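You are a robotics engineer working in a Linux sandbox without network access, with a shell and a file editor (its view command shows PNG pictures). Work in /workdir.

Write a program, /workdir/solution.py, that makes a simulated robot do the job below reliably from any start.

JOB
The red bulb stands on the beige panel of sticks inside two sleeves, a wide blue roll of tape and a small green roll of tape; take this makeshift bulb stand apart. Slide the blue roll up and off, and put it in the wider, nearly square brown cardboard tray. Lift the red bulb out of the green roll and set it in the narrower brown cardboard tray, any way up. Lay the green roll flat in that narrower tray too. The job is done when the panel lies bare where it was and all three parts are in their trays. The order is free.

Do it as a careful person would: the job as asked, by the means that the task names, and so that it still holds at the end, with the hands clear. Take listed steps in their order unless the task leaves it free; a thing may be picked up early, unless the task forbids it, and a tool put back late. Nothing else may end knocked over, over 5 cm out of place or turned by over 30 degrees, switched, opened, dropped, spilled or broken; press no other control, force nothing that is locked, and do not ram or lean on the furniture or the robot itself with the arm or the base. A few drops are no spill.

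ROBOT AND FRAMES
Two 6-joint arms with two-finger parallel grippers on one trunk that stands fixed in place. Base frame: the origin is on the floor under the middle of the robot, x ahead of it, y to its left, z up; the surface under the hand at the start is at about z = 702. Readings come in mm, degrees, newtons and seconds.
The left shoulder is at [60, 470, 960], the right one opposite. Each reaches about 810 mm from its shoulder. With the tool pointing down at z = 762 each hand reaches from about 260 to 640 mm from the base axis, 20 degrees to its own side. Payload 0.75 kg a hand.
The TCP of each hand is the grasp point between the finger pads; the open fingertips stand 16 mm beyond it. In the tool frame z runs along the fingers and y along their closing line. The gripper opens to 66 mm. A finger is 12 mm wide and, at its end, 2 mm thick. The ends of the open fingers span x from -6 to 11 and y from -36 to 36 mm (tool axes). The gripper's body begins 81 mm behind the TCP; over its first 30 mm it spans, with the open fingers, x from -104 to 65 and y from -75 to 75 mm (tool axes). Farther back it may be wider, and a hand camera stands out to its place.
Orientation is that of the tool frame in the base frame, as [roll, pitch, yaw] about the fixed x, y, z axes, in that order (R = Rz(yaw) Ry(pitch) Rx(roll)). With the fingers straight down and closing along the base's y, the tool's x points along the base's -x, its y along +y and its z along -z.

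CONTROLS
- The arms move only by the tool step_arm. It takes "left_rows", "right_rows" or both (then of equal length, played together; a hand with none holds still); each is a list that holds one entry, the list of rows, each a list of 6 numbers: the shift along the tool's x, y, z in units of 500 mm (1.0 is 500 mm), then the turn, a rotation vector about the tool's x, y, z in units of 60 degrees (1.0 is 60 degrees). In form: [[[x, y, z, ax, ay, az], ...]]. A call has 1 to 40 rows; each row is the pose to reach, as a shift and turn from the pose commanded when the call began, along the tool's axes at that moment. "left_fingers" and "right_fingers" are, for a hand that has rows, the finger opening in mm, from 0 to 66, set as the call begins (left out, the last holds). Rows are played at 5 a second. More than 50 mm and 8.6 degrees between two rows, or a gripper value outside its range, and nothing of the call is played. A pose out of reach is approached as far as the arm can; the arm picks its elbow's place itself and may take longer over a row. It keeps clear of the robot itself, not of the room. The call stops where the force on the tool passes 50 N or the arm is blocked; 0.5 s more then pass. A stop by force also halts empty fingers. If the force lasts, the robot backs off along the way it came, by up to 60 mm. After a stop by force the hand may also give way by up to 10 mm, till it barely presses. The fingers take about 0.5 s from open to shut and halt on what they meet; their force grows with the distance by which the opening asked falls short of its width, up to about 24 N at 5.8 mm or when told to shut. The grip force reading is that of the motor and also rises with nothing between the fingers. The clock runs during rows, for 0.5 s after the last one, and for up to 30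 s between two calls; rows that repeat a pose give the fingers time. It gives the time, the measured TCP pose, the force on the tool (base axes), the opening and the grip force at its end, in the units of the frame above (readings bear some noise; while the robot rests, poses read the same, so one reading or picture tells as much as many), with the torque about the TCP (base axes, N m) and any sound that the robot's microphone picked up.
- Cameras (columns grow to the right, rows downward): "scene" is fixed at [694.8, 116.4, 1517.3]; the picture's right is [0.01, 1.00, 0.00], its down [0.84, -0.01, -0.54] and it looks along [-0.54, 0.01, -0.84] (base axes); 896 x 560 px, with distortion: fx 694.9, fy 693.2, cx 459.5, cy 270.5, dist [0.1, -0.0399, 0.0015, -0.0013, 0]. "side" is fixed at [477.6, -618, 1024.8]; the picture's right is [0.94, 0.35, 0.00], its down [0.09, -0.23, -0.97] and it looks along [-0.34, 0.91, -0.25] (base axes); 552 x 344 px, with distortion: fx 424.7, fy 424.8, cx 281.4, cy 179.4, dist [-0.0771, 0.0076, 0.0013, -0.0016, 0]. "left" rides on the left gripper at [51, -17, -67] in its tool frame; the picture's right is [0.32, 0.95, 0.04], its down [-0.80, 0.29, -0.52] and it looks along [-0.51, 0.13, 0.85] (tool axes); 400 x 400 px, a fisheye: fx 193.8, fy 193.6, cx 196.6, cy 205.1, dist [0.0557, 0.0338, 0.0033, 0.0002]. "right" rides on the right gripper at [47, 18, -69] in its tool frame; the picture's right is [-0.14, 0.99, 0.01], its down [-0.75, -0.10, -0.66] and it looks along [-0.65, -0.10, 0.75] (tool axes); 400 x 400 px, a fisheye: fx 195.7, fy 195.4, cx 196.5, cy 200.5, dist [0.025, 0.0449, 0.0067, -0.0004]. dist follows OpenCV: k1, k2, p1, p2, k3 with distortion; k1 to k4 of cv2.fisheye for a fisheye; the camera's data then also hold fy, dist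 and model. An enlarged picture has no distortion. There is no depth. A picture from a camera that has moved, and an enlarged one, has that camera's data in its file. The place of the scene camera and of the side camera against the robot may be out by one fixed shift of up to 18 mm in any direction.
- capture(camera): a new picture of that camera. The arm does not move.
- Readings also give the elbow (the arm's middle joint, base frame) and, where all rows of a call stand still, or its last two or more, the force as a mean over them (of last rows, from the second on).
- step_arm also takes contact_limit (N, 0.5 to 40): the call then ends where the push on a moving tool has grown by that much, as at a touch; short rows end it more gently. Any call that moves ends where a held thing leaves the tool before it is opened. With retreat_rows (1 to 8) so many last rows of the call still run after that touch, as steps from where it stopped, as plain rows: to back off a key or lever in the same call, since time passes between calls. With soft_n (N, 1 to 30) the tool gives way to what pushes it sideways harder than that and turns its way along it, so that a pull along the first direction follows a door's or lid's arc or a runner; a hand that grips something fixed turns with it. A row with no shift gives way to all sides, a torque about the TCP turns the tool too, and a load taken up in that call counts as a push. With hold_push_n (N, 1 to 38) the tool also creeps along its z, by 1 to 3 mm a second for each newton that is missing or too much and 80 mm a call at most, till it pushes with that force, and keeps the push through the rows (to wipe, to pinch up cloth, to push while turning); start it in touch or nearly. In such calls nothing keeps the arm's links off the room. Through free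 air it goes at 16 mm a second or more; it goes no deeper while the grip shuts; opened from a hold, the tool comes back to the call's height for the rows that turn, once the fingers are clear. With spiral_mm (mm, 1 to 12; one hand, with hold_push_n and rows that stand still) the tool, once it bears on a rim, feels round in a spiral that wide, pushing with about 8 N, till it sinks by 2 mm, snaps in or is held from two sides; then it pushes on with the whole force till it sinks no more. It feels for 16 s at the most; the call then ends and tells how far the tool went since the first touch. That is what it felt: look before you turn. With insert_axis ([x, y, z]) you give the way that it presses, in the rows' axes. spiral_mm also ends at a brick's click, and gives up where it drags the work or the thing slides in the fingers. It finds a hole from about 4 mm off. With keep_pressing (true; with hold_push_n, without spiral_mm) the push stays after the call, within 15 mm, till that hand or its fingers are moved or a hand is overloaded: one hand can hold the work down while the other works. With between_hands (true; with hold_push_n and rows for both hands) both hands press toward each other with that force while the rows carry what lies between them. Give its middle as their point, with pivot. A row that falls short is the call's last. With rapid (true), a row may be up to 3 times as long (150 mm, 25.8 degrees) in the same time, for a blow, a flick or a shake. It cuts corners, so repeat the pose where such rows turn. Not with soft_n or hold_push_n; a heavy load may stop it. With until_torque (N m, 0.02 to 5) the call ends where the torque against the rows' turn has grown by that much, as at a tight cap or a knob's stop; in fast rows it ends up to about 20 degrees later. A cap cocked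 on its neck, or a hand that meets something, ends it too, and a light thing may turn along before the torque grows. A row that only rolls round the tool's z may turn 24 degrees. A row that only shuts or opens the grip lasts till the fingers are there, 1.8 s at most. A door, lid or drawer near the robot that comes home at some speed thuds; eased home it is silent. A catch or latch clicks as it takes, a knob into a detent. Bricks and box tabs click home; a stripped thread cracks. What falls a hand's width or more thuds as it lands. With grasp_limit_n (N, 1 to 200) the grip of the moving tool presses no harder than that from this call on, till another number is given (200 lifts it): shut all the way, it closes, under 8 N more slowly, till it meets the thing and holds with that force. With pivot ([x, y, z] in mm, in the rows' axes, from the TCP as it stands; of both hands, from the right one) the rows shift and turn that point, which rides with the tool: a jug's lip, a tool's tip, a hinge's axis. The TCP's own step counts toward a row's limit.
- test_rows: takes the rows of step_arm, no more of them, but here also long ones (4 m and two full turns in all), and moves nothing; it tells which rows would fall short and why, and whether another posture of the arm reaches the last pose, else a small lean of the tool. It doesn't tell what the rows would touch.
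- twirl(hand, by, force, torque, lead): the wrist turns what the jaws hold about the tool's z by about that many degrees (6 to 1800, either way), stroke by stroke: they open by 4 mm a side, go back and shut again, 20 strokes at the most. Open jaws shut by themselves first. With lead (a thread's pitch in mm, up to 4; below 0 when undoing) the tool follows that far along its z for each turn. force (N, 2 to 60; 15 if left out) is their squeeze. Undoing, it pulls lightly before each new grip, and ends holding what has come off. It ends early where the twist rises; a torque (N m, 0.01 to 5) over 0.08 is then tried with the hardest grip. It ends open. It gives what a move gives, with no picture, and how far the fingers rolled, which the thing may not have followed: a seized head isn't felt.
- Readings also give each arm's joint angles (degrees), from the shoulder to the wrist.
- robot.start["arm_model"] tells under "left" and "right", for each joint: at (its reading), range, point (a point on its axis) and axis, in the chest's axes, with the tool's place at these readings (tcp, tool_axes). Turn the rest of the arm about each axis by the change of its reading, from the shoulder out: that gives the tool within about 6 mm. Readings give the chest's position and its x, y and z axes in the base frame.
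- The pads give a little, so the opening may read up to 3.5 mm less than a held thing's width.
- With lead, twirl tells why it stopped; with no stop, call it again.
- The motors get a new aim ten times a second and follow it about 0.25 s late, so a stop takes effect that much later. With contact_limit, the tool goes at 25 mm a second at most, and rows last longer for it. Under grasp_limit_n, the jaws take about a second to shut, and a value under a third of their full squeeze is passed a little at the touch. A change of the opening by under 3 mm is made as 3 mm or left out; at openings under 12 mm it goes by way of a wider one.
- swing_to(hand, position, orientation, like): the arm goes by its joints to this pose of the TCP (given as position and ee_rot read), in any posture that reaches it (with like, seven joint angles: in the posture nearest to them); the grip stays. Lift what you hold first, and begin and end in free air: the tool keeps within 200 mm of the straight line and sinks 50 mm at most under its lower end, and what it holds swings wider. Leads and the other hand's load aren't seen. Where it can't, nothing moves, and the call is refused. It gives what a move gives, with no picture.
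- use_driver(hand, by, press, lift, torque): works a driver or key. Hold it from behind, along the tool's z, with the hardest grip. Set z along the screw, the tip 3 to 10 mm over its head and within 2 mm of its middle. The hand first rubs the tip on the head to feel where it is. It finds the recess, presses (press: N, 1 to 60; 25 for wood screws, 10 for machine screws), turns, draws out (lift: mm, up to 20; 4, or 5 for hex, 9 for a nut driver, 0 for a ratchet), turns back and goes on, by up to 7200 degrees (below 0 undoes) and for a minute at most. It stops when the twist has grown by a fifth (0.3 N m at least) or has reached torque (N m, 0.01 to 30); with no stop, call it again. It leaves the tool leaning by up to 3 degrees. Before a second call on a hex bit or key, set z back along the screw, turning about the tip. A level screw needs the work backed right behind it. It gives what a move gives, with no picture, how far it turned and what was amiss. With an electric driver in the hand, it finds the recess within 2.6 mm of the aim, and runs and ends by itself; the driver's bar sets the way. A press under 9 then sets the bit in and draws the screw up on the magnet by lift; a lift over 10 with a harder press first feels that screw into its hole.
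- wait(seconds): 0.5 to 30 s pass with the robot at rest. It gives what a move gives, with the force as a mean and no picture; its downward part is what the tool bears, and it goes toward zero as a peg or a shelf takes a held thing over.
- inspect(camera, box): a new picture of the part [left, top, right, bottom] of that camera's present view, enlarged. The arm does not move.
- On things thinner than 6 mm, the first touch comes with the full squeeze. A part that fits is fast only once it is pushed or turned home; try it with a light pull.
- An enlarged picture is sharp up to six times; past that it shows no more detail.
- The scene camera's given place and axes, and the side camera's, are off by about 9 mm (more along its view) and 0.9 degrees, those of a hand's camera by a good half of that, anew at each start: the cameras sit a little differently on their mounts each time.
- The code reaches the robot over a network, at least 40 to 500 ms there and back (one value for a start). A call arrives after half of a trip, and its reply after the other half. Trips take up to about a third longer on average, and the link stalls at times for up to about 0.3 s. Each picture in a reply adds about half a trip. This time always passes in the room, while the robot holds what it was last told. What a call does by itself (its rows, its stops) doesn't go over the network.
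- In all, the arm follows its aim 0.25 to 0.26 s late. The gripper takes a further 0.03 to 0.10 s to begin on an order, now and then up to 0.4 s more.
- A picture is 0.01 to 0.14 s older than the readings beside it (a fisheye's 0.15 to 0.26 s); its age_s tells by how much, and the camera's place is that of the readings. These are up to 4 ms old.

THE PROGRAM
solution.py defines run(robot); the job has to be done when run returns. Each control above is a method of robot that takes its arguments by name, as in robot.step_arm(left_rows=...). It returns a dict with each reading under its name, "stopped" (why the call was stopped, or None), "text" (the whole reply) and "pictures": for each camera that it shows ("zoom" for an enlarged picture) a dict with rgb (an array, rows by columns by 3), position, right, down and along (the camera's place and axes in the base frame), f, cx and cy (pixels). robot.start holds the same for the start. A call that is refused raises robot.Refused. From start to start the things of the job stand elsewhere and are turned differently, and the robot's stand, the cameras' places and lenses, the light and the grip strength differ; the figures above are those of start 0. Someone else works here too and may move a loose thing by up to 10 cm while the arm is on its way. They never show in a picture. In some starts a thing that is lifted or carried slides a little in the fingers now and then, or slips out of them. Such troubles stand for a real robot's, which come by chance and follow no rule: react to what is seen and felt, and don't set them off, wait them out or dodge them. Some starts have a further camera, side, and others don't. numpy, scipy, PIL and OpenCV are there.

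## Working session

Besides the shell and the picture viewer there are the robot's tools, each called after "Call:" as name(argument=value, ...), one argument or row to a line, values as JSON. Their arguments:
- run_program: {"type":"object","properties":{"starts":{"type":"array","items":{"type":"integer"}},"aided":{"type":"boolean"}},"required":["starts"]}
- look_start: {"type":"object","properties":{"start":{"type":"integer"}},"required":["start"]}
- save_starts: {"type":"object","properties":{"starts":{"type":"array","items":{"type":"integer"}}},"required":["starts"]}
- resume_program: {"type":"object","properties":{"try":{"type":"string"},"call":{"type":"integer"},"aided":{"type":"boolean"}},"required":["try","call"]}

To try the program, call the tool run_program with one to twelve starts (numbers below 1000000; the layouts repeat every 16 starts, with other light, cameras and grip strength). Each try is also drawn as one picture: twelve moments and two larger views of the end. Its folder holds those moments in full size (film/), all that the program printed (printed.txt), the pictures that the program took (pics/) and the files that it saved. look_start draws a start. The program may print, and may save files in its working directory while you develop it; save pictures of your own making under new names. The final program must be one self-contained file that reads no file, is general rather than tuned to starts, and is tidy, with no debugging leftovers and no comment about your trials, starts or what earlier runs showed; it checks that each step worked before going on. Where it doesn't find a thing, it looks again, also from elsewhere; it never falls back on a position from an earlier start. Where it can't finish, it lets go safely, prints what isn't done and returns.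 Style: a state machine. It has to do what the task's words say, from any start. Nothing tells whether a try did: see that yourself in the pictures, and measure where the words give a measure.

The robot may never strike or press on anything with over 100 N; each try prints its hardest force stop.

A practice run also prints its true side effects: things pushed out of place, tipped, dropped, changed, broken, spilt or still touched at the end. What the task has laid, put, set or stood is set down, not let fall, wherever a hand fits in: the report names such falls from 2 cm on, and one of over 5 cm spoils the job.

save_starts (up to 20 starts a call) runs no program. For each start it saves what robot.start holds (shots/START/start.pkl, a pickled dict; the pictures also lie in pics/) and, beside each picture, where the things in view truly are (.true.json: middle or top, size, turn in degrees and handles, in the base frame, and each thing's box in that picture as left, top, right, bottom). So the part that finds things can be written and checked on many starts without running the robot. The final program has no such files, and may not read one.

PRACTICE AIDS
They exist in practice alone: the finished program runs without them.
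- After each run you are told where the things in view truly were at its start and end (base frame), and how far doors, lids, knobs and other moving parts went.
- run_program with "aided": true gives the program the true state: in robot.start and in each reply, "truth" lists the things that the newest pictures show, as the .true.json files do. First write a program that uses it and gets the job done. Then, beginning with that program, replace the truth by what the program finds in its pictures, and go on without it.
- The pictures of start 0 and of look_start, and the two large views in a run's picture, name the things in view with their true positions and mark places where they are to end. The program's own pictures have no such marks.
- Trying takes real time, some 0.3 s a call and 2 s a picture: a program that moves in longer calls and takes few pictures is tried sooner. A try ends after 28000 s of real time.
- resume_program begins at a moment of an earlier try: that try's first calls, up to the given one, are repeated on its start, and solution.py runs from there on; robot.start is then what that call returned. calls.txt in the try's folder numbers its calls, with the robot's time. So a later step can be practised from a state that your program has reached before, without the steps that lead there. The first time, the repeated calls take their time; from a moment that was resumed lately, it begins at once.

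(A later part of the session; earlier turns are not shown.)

View /workdir/dev/end_montage_0.png

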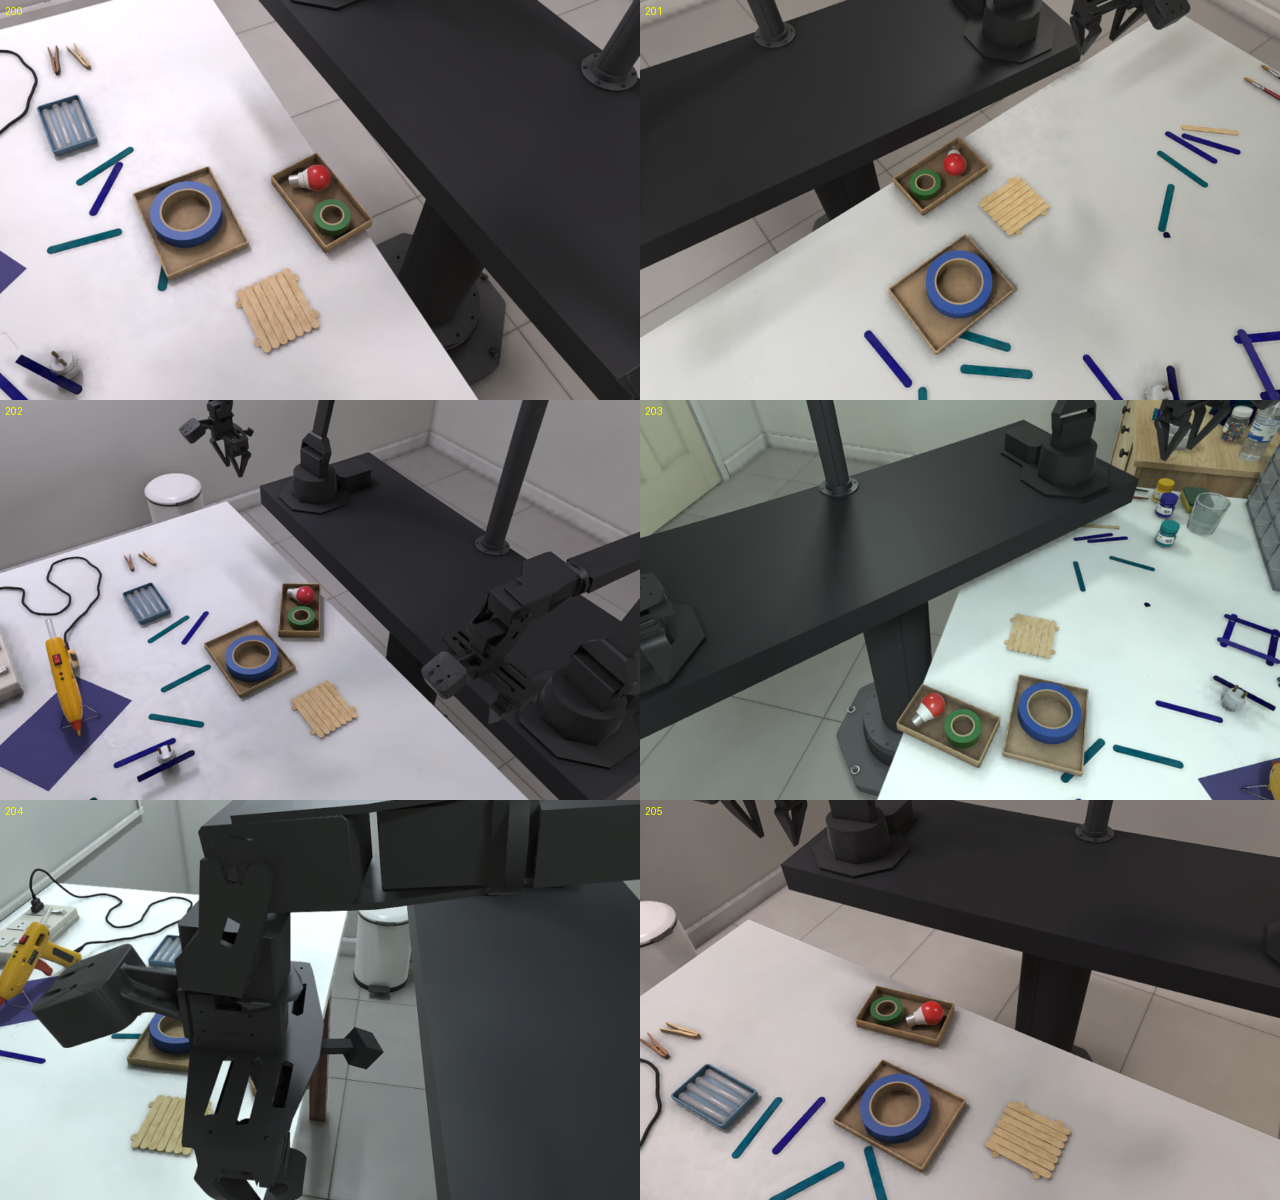

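View /workdir/dev/end_montage_1.png

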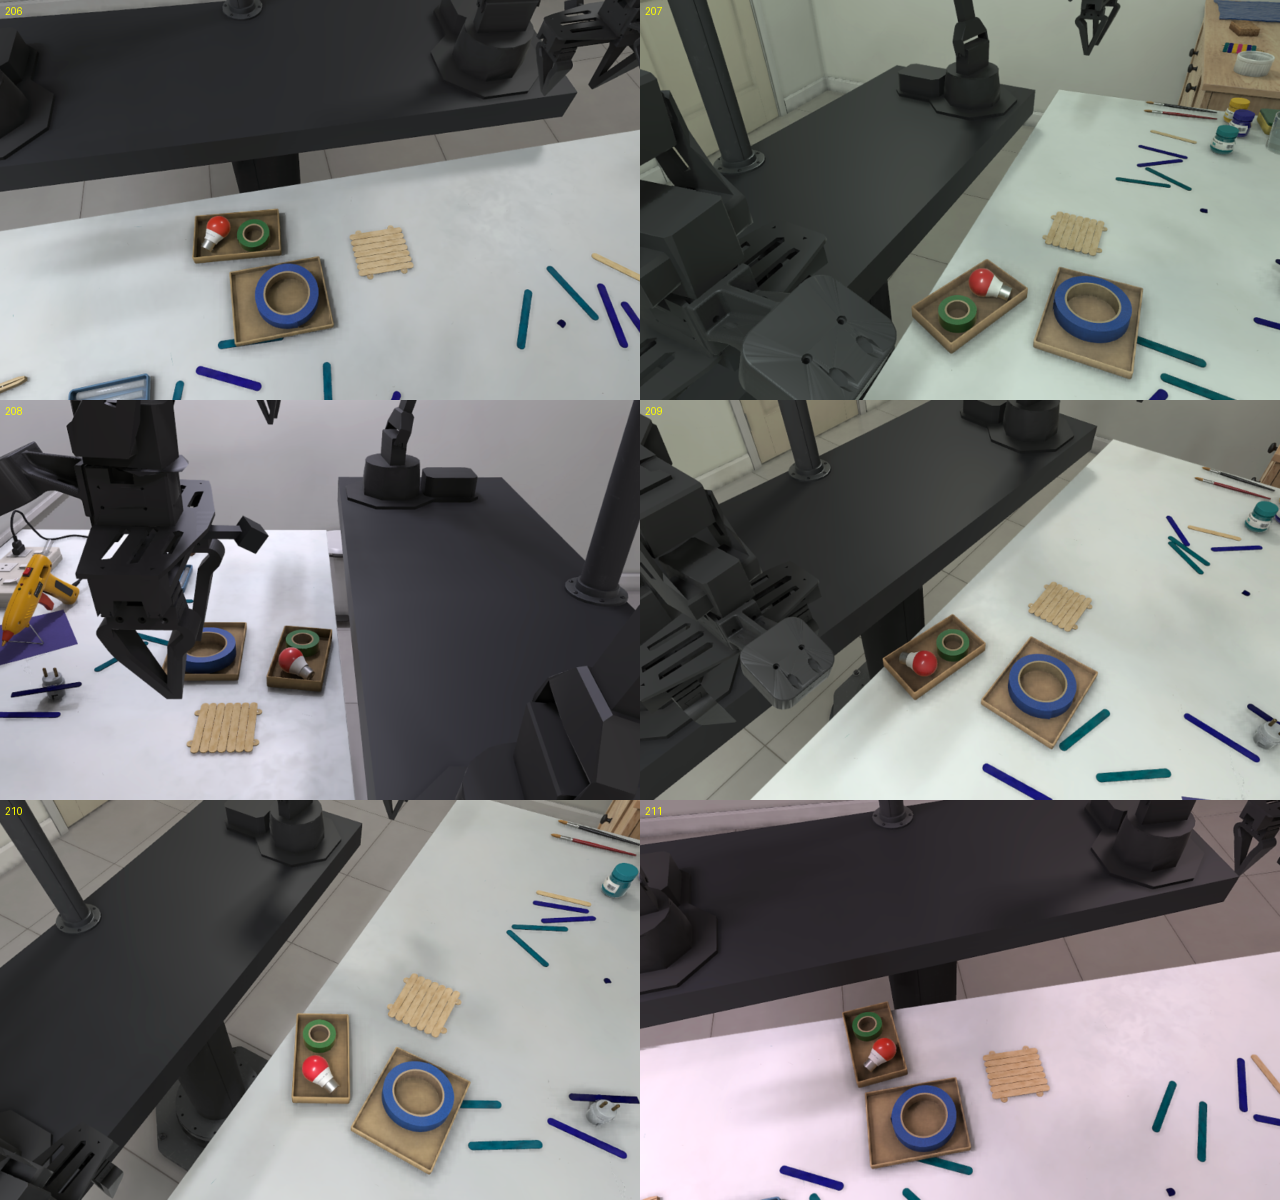

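View /workdir/runs/027_start204/film.png

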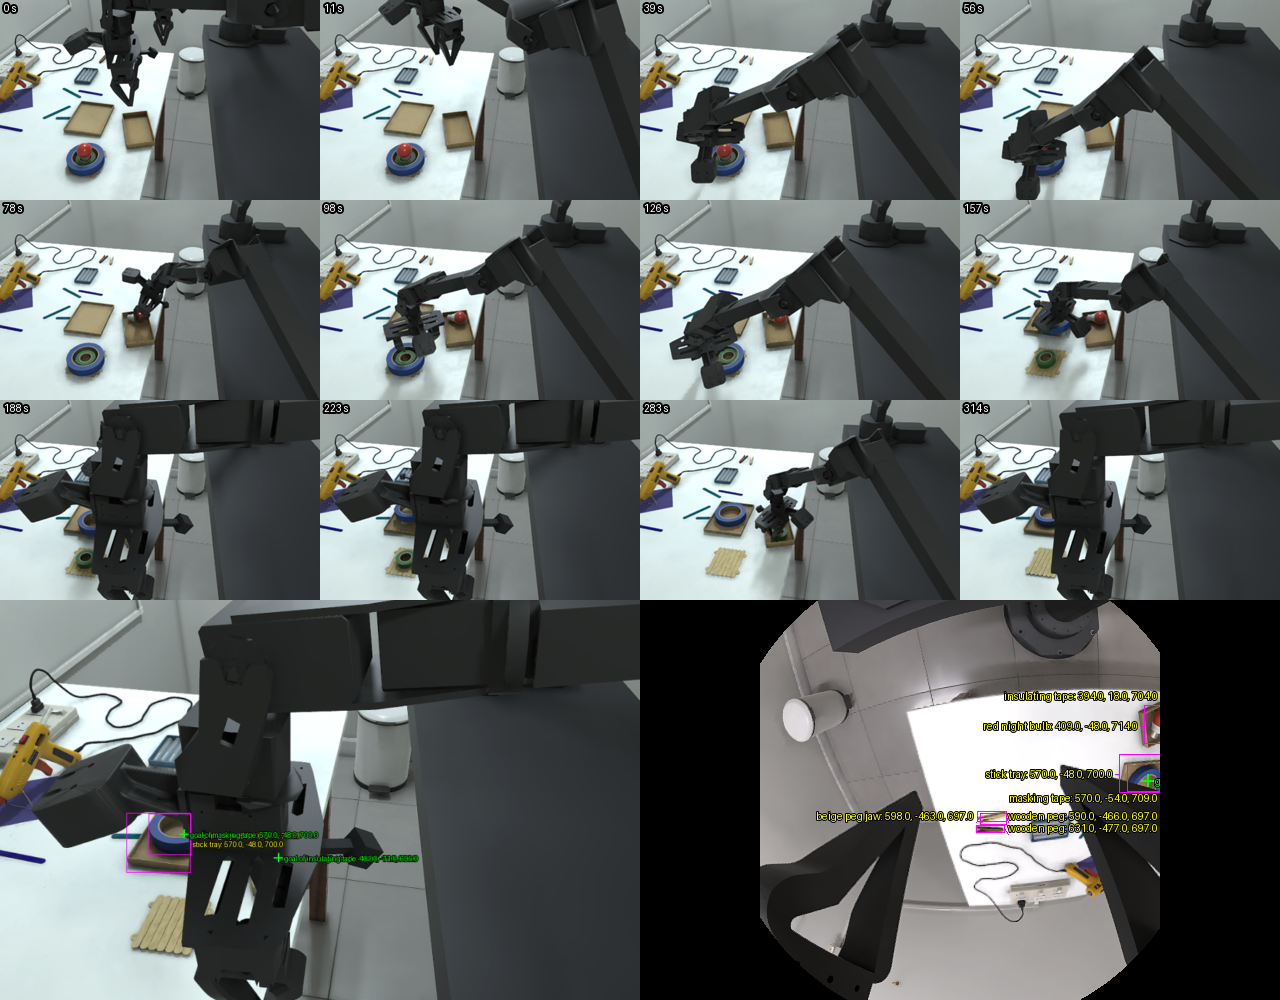

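Call:
run_program(
  starts=[212,213,214,215],
)

```text
start 212: the program ran to its end; ended at 245 s after 130 calls; force stops 0; side effects: none; picture: runs/028_start212/film.png
truly, at the start (base frame, mm): masking tape middle [494.0, 77.0, 827.0], turned -91.0 degrees; stick tray middle [534.0, -142.0, 817.0], turned -96.0 degrees; red night bulb middle [494.0, 77.0, 852.0], turned -76.0 degrees; bulb tray top [349.0, -146.0, 814.0], turned -111.0 degrees; insulating tape middle [494.0, 77.0, 824.0], turned -90.0 degrees; stick panel middle [494.0, 77.0, 812.0], turned -96.0 degrees; bulb tray middle [349.0, -146.0, 822.0], turned -111.0 degrees; popsicle stick middle [653.0, 289.0, 811.0], turned 3.0 degrees
truly, at the end (base frame, mm): masking tape middle [536.0, -135.0, 828.0], turned -105.0 degrees; stick tray middle [535.0, -142.0, 817.0], turned -96.0 degrees; red night bulb middle [332.0, -191.0, 835.0], turned 28.0 degrees; bulb tray top [350.0, -148.0, 814.0], turned -110.0 degrees; insulating tape middle [352.0, -120.0, 825.0], turned -52.0 degrees; hot glue stick middle [603.0, -455.0, 820.0], turned -97.0 degrees; wooden peg middle [536.0, -628.0, 815.0], turned -84.0 degrees; bulb tray middle [350.0, -148.0, 822.0], turned -110.0 degrees; beige peg jaw middle [544.0, -624.0, 815.0], turned to -0.0 degrees (shut 0.0, open 19.0); hot glue stick middle [621.0, -459.0, 820.0], turned -95.0 degrees; popsicle stick middle [607.0, -359.0, 811.0], turned -4.0 degrees; refill tray middle [631.0, -460.0, 819.0], turned -96.0 degrees; hot glue stick middle [639.0, -463.0, 820.0], turned -97.0 degrees; hot glue stick middle [657.0, -460.0, 820.0], turned -95.0 degrees; wooden peg middle [582.0, -642.0, 815.0], turned -104.0 degrees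; brown peg jaw middle [592.0, -642.0, 815.0], turned to -0.0 degrees (shut 0.0, open 19.0)
truly, parts that move: beige peg jaw turns from 0 (shut) to 19 (open) degrees: -0 at the start, -0 to -0 on the way, -0 at the end; brown peg jaw turns from 0 (shut) to 19 (open) degrees: -0 at the start, -0 to -0 on the way, -0 at the end
Done: the panel lies bare where it was, and all three parts lie in their trays.

start 213: the program ran to its end; ended at 248 s after 131 calls; force stops 0; side effects: none; picture: runs/028_start213/film.png
truly, at the start (base frame, mm): masking tape middle [425.0, 162.0, 733.0], turned 52.0 degrees; stick tray middle [486.0, -27.0, 724.0], turned -89.0 degrees; red night bulb middle [425.0, 162.0, 754.0], turned -168.0 degrees; bulb tray top [295.0, -78.0, 721.0], turned -83.0 degrees; insulating tape middle [425.0, 162.0, 729.0], turned -134.0 degrees; bulb tray middle [295.0, -78.0, 728.0], turned -83.0 degrees; stick panel middle [425.0, 162.0, 719.0], turned -89.0 degrees; popsicle stick middle [536.0, -184.0, 718.0], turned 65.0 degrees; popsicle stick middle [608.0, -17.0, 718.0], turned -164.0 degrees; popsicle stick middle [630.0, -56.0, 718.0], turned 162.0 degrees; hot glue stick middle [582.0, -294.0, 726.0], turned -90.0 degrees; popsicle stick middle [636.0, -172.0, 718.0], turned 3.0 degrees; hot glue stick middle [598.0, -295.0, 726.0], turned -88.0 degrees; refill tray middle [607.0, -295.0, 725.0], turned -89.0 degrees; hot glue stick middle [615.0, -297.0, 726.0], turned -90.0 degrees; popsicle stick middle [601.0, 388.0, 718.0], turned -57.0 degrees
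truly, at the end (base frame, mm): masking tape middle [484.0, -13.0, 733.0], turned 129.0 degrees; stick tray middle [486.0, -29.0, 724.0], turned -89.0 degrees; red night bulb middle [303.0, -111.0, 740.0], turned 66.0 degrees; bulb tray top [299.0, -81.0, 721.0], turned -83.0 degrees; insulating tape middle [300.0, -44.0, 730.0], turned -74.0 degrees; wooden peg middle [542.0, -454.0, 722.0], turned -77.0 degrees; beige peg jaw middle [550.0, -450.0, 722.0], turned to -0.0 degrees (shut 0.0, open 19.0); popsicle stick middle [520.0, 538.0, 718.0], turned -42.0 degrees; wooden peg middle [585.0, -461.0, 722.0], turned -97.0 degrees; brown peg jaw middle [593.0, -460.0, 722.0], turned to -0.0 degrees (shut 0.0, open 19.0); popsicle stick middle [601.0, 388.0, 718.0], turned -57.0 degrees; hot glue stick middle [582.0, -294.0, 726.0], turned -90.0 degrees; stick panel middle [423.0, 163.0, 719.0], turned -89.0 degrees; popsicle stick middle [613.0, 480.0, 718.0], turned 37.0 degrees; hot glue stick middle [598.0, -295.0, 726.0], turned -88.0 degrees; refill tray middle [607.0, -295.0, 725.0], turned -89.0 degrees
truly, parts that move: beige peg jaw turns from 0 (shut) to 19 (open) degrees: -0 at the start, -0 to -0 on the way, -0 at the end; brown peg jaw turns from 0 (shut) to 19 (open) degrees: -0 at the start, -0 to -0 on the way, -0 at the end; wire stand turns from 0 (shut) to 50 (open) degrees: 0 at the start, 0 to 0 on the way, 0 at the end; glue gun switch turns from -10 (shut) to 10 (open) degrees: 10 at the start, 10 to 10 on the way, 10 at the end
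Done: the panel lies bare where it was, and all three parts lie in their trays.

start 214: the program ran to its end; ended at 265 s after 135 calls; force stops 0; side effects: none; picture: runs/028_start214/film.png
truly, at the start (base frame, mm): masking tape middle [423.0, 130.0, 742.0], turned -94.0 degrees; stick tray middle [492.0, -59.0, 734.0], turned -87.0 degrees; red night bulb middle [423.0, 130.0, 764.0], turned 124.0 degrees; bulb tray top [315.0, -74.0, 731.0], turned 72.0 degrees; insulating tape middle [423.0, 130.0, 740.0], turned 158.0 degrees; bulb tray middle [315.0, -74.0, 737.0], turned 72.0 degrees; stick panel middle [423.0, 130.0, 729.0], turned -87.0 degrees; popsicle stick middle [543.0, -196.0, 728.0], turned 1.0 degrees; popsicle stick middle [556.0, -222.0, 728.0], turned -13.0 degrees; popsicle stick middle [600.0, -104.0, 728.0], turned 163.0 degrees; hot glue stick middle [599.0, -326.0, 736.0], turned -88.0 degrees; hot glue stick middle [616.0, -327.0, 736.0], turned -86.0 degrees; popsicle stick middle [588.0, 357.0, 728.0], turned 2.0 degrees; popsicle stick middle [562.0, 390.0, 728.0], turned -21.0 degrees; refill tray middle [624.0, -327.0, 734.0], turned -87.0 degrees
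truly, at the end (base frame, mm): masking tape middle [491.0, -46.0, 744.0], turned -18.0 degrees; stick tray middle [493.0, -60.0, 734.0], turned -87.0 degrees; red night bulb middle [299.0, -113.0, 749.0], turned 38.0 degrees; bulb tray top [315.0, -74.0, 731.0], turned 72.0 degrees; insulating tape middle [324.0, -48.0, 740.0], turned -179.0 degrees; wooden peg middle [564.0, -490.0, 732.0], turned -75.0 degrees; beige peg jaw middle [572.0, -485.0, 732.0], turned to -0.0 degrees (shut 0.0, open 19.0); wooden peg middle [608.0, -496.0, 732.0], turned -95.0 degrees; hot glue stick middle [599.0, -326.0, 736.0], turned -88.0 degrees; brown peg jaw middle [617.0, -494.0, 732.0], turned to -0.0 degrees (shut 0.0, open 19.0); hot glue stick middle [616.0, -327.0, 736.0], turned -86.0 degrees; popsicle stick middle [556.0, -222.0, 728.0], turned -13.0 degrees; refill tray middle [624.0, -327.0, 734.0], turned -87.0 degrees; hot glue stick middle [632.0, -328.0, 736.0], turned -88.0 degrees; stick panel middle [426.0, 128.0, 729.0], turned -90.0 degrees; popsicle stick middle [543.0, -196.0, 728.0], turned 1.0 degrees
truly, parts that move: beige peg jaw turns from 0 (shut) to 19 (open) degrees: -0 at the start, -0 to -0 on the way, -0 at the end; brown peg jaw turns from 0 (shut) to 19 (open) degrees: -0 at the start, -0 to -0 on the way, -0 at the end; wire stand turns from 0 (shut) to 50 (open) degrees: 0 at the start, 0 to 0 on the way, 0 at the end
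Done: the panel lies bare where it was, and all three parts lie in their trays.

start 215: the program ran to its end; ended at 296 s after 128 calls; force stops 0; side effects: none; picture: runs/028_start215/film.png
truly, at the start (base frame, mm): masking tape middle [472.0, 148.0, 810.0], turned -174.0 degrees; stick tray middle [539.0, -70.0, 800.0], turned -90.0 degrees; red night bulb middle [477.0, 139.0, 834.0], turned -163.0 degrees; bulb tray top [355.0, -113.0, 797.0], turned 101.0 degrees; insulating tape middle [477.0, 139.0, 806.0], turned 16.0 degrees; bulb tray middle [355.0, -113.0, 804.0], turned 101.0 degrees; stick panel middle [477.0, 139.0, 795.0], turned -90.0 degrees; popsicle stick middle [648.0, -227.0, 794.0], turned -24.0 degrees
truly, at the end (base frame, mm): masking tape middle [541.0, -64.0, 810.0], turned 117.0 degrees; stick tray middle [540.0, -72.0, 800.0], turned -90.0 degrees; red night bulb middle [374.0, -153.0, 817.0], turned 6.0 degrees; bulb tray top [356.0, -115.0, 797.0], turned 101.0 degrees; insulating tape middle [353.0, -72.0, 806.0], turned 89.0 degrees; wooden peg middle [589.0, -541.0, 798.0], turned -78.0 degrees; beige peg jaw middle [597.0, -537.0, 798.0], turned to -0.0 degrees (shut 0.0, open 19.0); hot glue stick middle [637.0, -366.0, 803.0], turned -91.0 degrees; popsicle stick middle [621.0, 534.0, 794.0], turned 22.0 degrees; bulb tray middle [356.0, -115.0, 804.0], turned 101.0 degrees; popsicle stick middle [655.0, 400.0, 794.0], turned 31.0 degrees; wooden peg middle [636.0, -551.0, 798.0], turned -98.0 degrees; hot glue stick middle [655.0, -368.0, 803.0], turned -89.0 degrees; stick panel middle [477.0, 139.0, 795.0], turned -90.0 degrees; brown peg jaw middle [644.0, -549.0, 798.0], turned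 to -0.0 degrees (shut 0.0, open 19.0); popsicle stick middle [660.0, 499.0, 794.0], turned -4.0 degrees
truly, parts that move: beige peg jaw turns from 0 (shut) to 19 (open) degrees: -0 at the start, -0 to -0 on the way, -0 at the end; wire stand turns from 0 (shut) to 50 (open) degrees: 0 at the start, 0 to 0 on the way, 0 at the end; brown peg jaw turns from 0 (shut) to 19 (open) degrees: -0 at the start, -0 to -0 on the way, -0 at the end
Done: the panel lies bare where it was, and all three parts lie in their trays.
```

```bash
cd /workdir && for d in runs/027_start2* runs/028_start2*; do echo "$d: $(cmp $d/solution.py solution.py && echo same) $(cat $d/printed.txt | tr '\n' '|')"; done; ls runs/027_start204/pics | tail -8; head -c 1200 runs/027_start204/calls.txt; echo; grep -il -E "thud|left the|slip" runs/027_start2*/calls.txt runs/028_start2*/calls.txt
python3 -c "
import glob
from PIL import Image, ImageDraw
M=Image.new('RGB',(1400,1314))
for i,d in enumerate(['027_start204','028_start212','028_start213','028_start214','028_start215']):
    fs=sorted(glob.glob(f'runs/{d}/pics/*scene.png'))
    print(d,len(fs),fs[-1:] )
    im=Image.open(fs[-1]).convert('RGB')
    w,h=im.size
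    im=im.crop((int(w*.2),int(h*.25),int(w*.8),int(h*.85))).resize((700,438),Image.LANCZOS)
    ImageDraw.Draw(im).text((5,5),d,fill=(255,255,0))
    M.paste(im,((i%2)*700,(i//2)*438))
M.save('dev/end_montage_2.png')
"
```

```text
runs/027_start200: same Done: the panel lies bare where it was, and all three parts lie in their trays.|
runs/027_start201: same Done: the panel lies bare where it was, and all three parts lie in their trays.|
runs/027_start202: same Done: the panel lies bare where it was, and all three parts lie in their trays.|
runs/027_start203: same Done: the panel lies bare where it was, and all three parts lie in their trays.|
runs/027_start204: same Done: the panel lies bare where it was, and all three parts lie in their trays.|
runs/027_start205: same Done: the panel lies bare where it was, and all three parts lie in their trays.|
runs/027_start206: same Done: the panel lies bare where it was, and all three parts lie in their trays.|
runs/027_start207: same Done: the panel lies bare where it was, and all three parts lie in their trays.|
runs/027_start208: same Done: the panel lies bare where it was, and all three parts lie in their trays.|
runs/027_start209: same Done: the panel lies bare where it was, and all three parts lie in their trays.|
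runs/027_start210: same Done: the panel lies bare where it was, and all three parts lie in their trays.|
runs/027_start211: same Done: the panel lies bare where it was, and all three parts lie in their trays.|
runs/028_start212: same Done: the panel lies bare where it was, and all three parts lie in their trays.|
runs/028_start213: same Done: the panel lies bare where it was, and all three parts lie in their trays.|
runs/028_start214: same Done: the panel lies bare where it was, and all three parts lie in their trays.|
runs/028_start215: same Done: the panel lies bare where it was, and all three parts lie in their trays.|
193_left.json
193_left.png
196_scene.json
196_scene.png
198_left.json
198_left.png
200_left.json
200_left.png
1 3.6 s step_arm
2 5.5 s step_arm
3 5.6 s capture
4 7.9 s step_arm
5 8.0 s capture
6 11.1 s step_arm
7 11.2 s capture
8 15.8 s step_arm
9 15.9 s capture
10 16.2 s capture
11 20.4 s step_arm
12 23.6 s step_arm
13 23.7 s capture
14 27.6 s step_arm
15 27.7 s capture
16 32.4 s step_arm
17 32.5 s capture
18 37.0 s step_arm
19 38.8 s step_arm
20 39.0 s capture
21 41.1 s step_arm
22 41.2 s capture
23 43.3 s step_arm
24 44.8 s step_arm
25 46.0 s step_arm
26 46.1 s capture
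27 47.8 s step_arm
28 49.2 s step_arm
29 50.5 s step_arm
30 54.1 s step_arm
31 55.9 s step_arm
32 57.8 s step_arm
33 59.6 s step_arm
34 59.7 s capture
35 66.1 s step_arm
36 66.2 s capture
37 67.8 s step_arm
38 69.2 s step_arm
39 69.3 s capture
40 71.3 s step_arm
41 73.0 s step_arm
42 74.4 s step_arm
43 76.2 s step_arm
44 78.0 s step_arm
45 80.3 s step_arm
46 82.3 s step_arm
47 82.4 s capture
48 85.1 s step_arm
49 85.2 s capture
50 92.4 s step_arm
51 94.2 s step_arm
52 94.3 s capture
53 98.0 s step_arm
54 98.1 s capture
55 100.4 s step_arm
56 102.2 s step_arm
57 103.8 s step_arm
58 105.4 s step_arm
59 112.1 s step_arm
60 113.9 s step_arm
61 115.7 s step_arm
62 117.3 s step_arm
63 119.3 s step_arm
64 121.6 s step_arm
65 121
027_start204 4 ['runs/027_start204/pics/196_scene.png']
028_start212 4 ['runs/028_start212/pics/152_scene.png']
028_start213 4 ['runs/028_start213/pics/155_scene.png']
028_start214 4 ['runs/028_start214/pics/160_scene.png']
028_start215 4 ['runs/028_start215/pics/155_scene.png']
```

View /workdir/dev/end_montage_2.png

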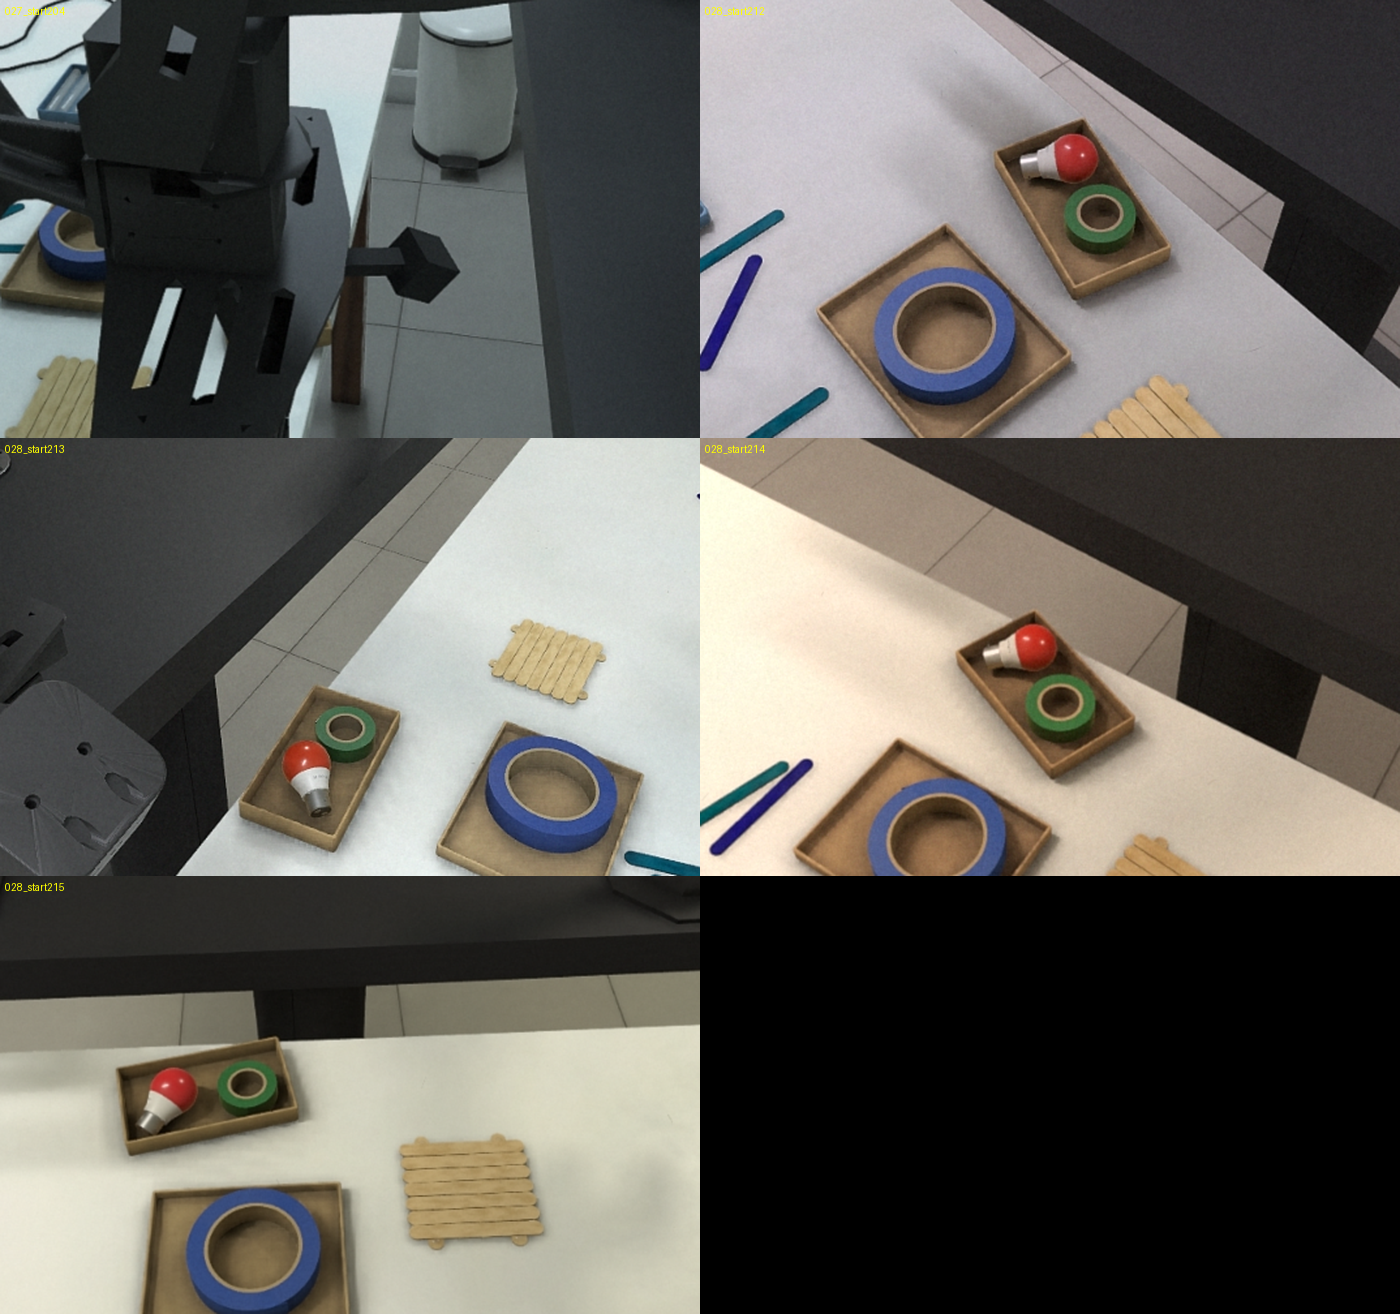

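```bash
cd /workdir && python3 -c "
import glob
from PIL import Image, ImageDraw
M=Image.new('RGB',(1280,1040))
for i,f in enumerate(['runs/027_start204/pics/198_left.png','runs/027_start204/pics/200_left.png']):
    im=Image.open(f).convert('RGB').resize((640,640),Image.LANCZOS); ImageDraw.Draw(im).text((5,5),f,fill=(255,255,0)); M.paste(im,(i*640,0))
for i,s in enumerate([212,214]):
    f=glob.glob(f'runs/028_start{s}/film/11_*.png')[0]
    im=Image.open(f).convert('RGB'); ImageDraw.Draw(im).text((5,5),f,fill=(255,0,0)); M.paste(im,(i*640,640))
M.save('dev/end_montage_3.png')
"; grep -n "print(" solution.py
```

```text
371:    def footprint(self, xy):
399:    def footprint(self, xy):
421:        return [self.footprint(top + np.linspace(0, 1, 13)[:, None, None] * (foot - top)).min(0)]
423:    def footprint(self, xy):
427:        wall = np.abs(self.footprint(p[..., :2]) + self.WALL / 2) - self.WALL / 2
437:        return -size * (self.footprint(((points - centre) @ axes)[..., :2] / size) + self.WALL)
519:            off = size * thing.footprint(square(rim) @ turn((thing.values[-1] + yaw) * UP)[:2, :2] / size)
559:        points = centre + size * points[thing.footprint(points[:, :2]) < -0.04] @ own_axes.T
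1204:                print("Setback:", trouble)
1523:            print("All three parts lie in their trays, but the panel was not seen to lie where it was.")
1525:            print("Done: the panel lies bare where it was, and all three parts lie in their trays.")
1591:                print("Setback:", trouble)
1592:        print("Not done. Not in its tray:", ", ".join(to_do) or "none, but that could not be checked")
```

View /workdir/dev/end_montage_3.png

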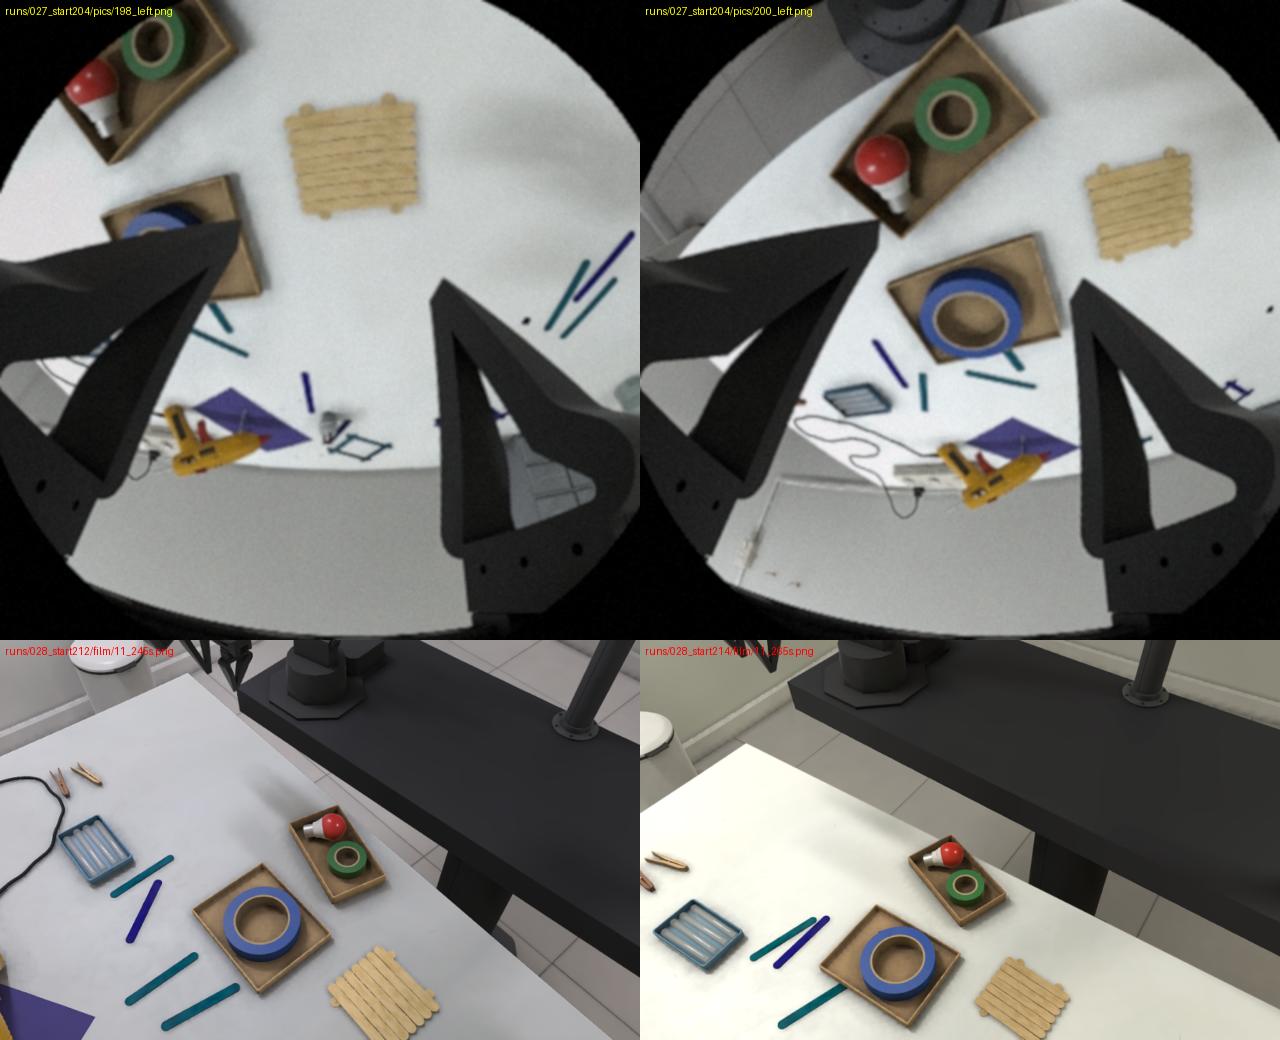

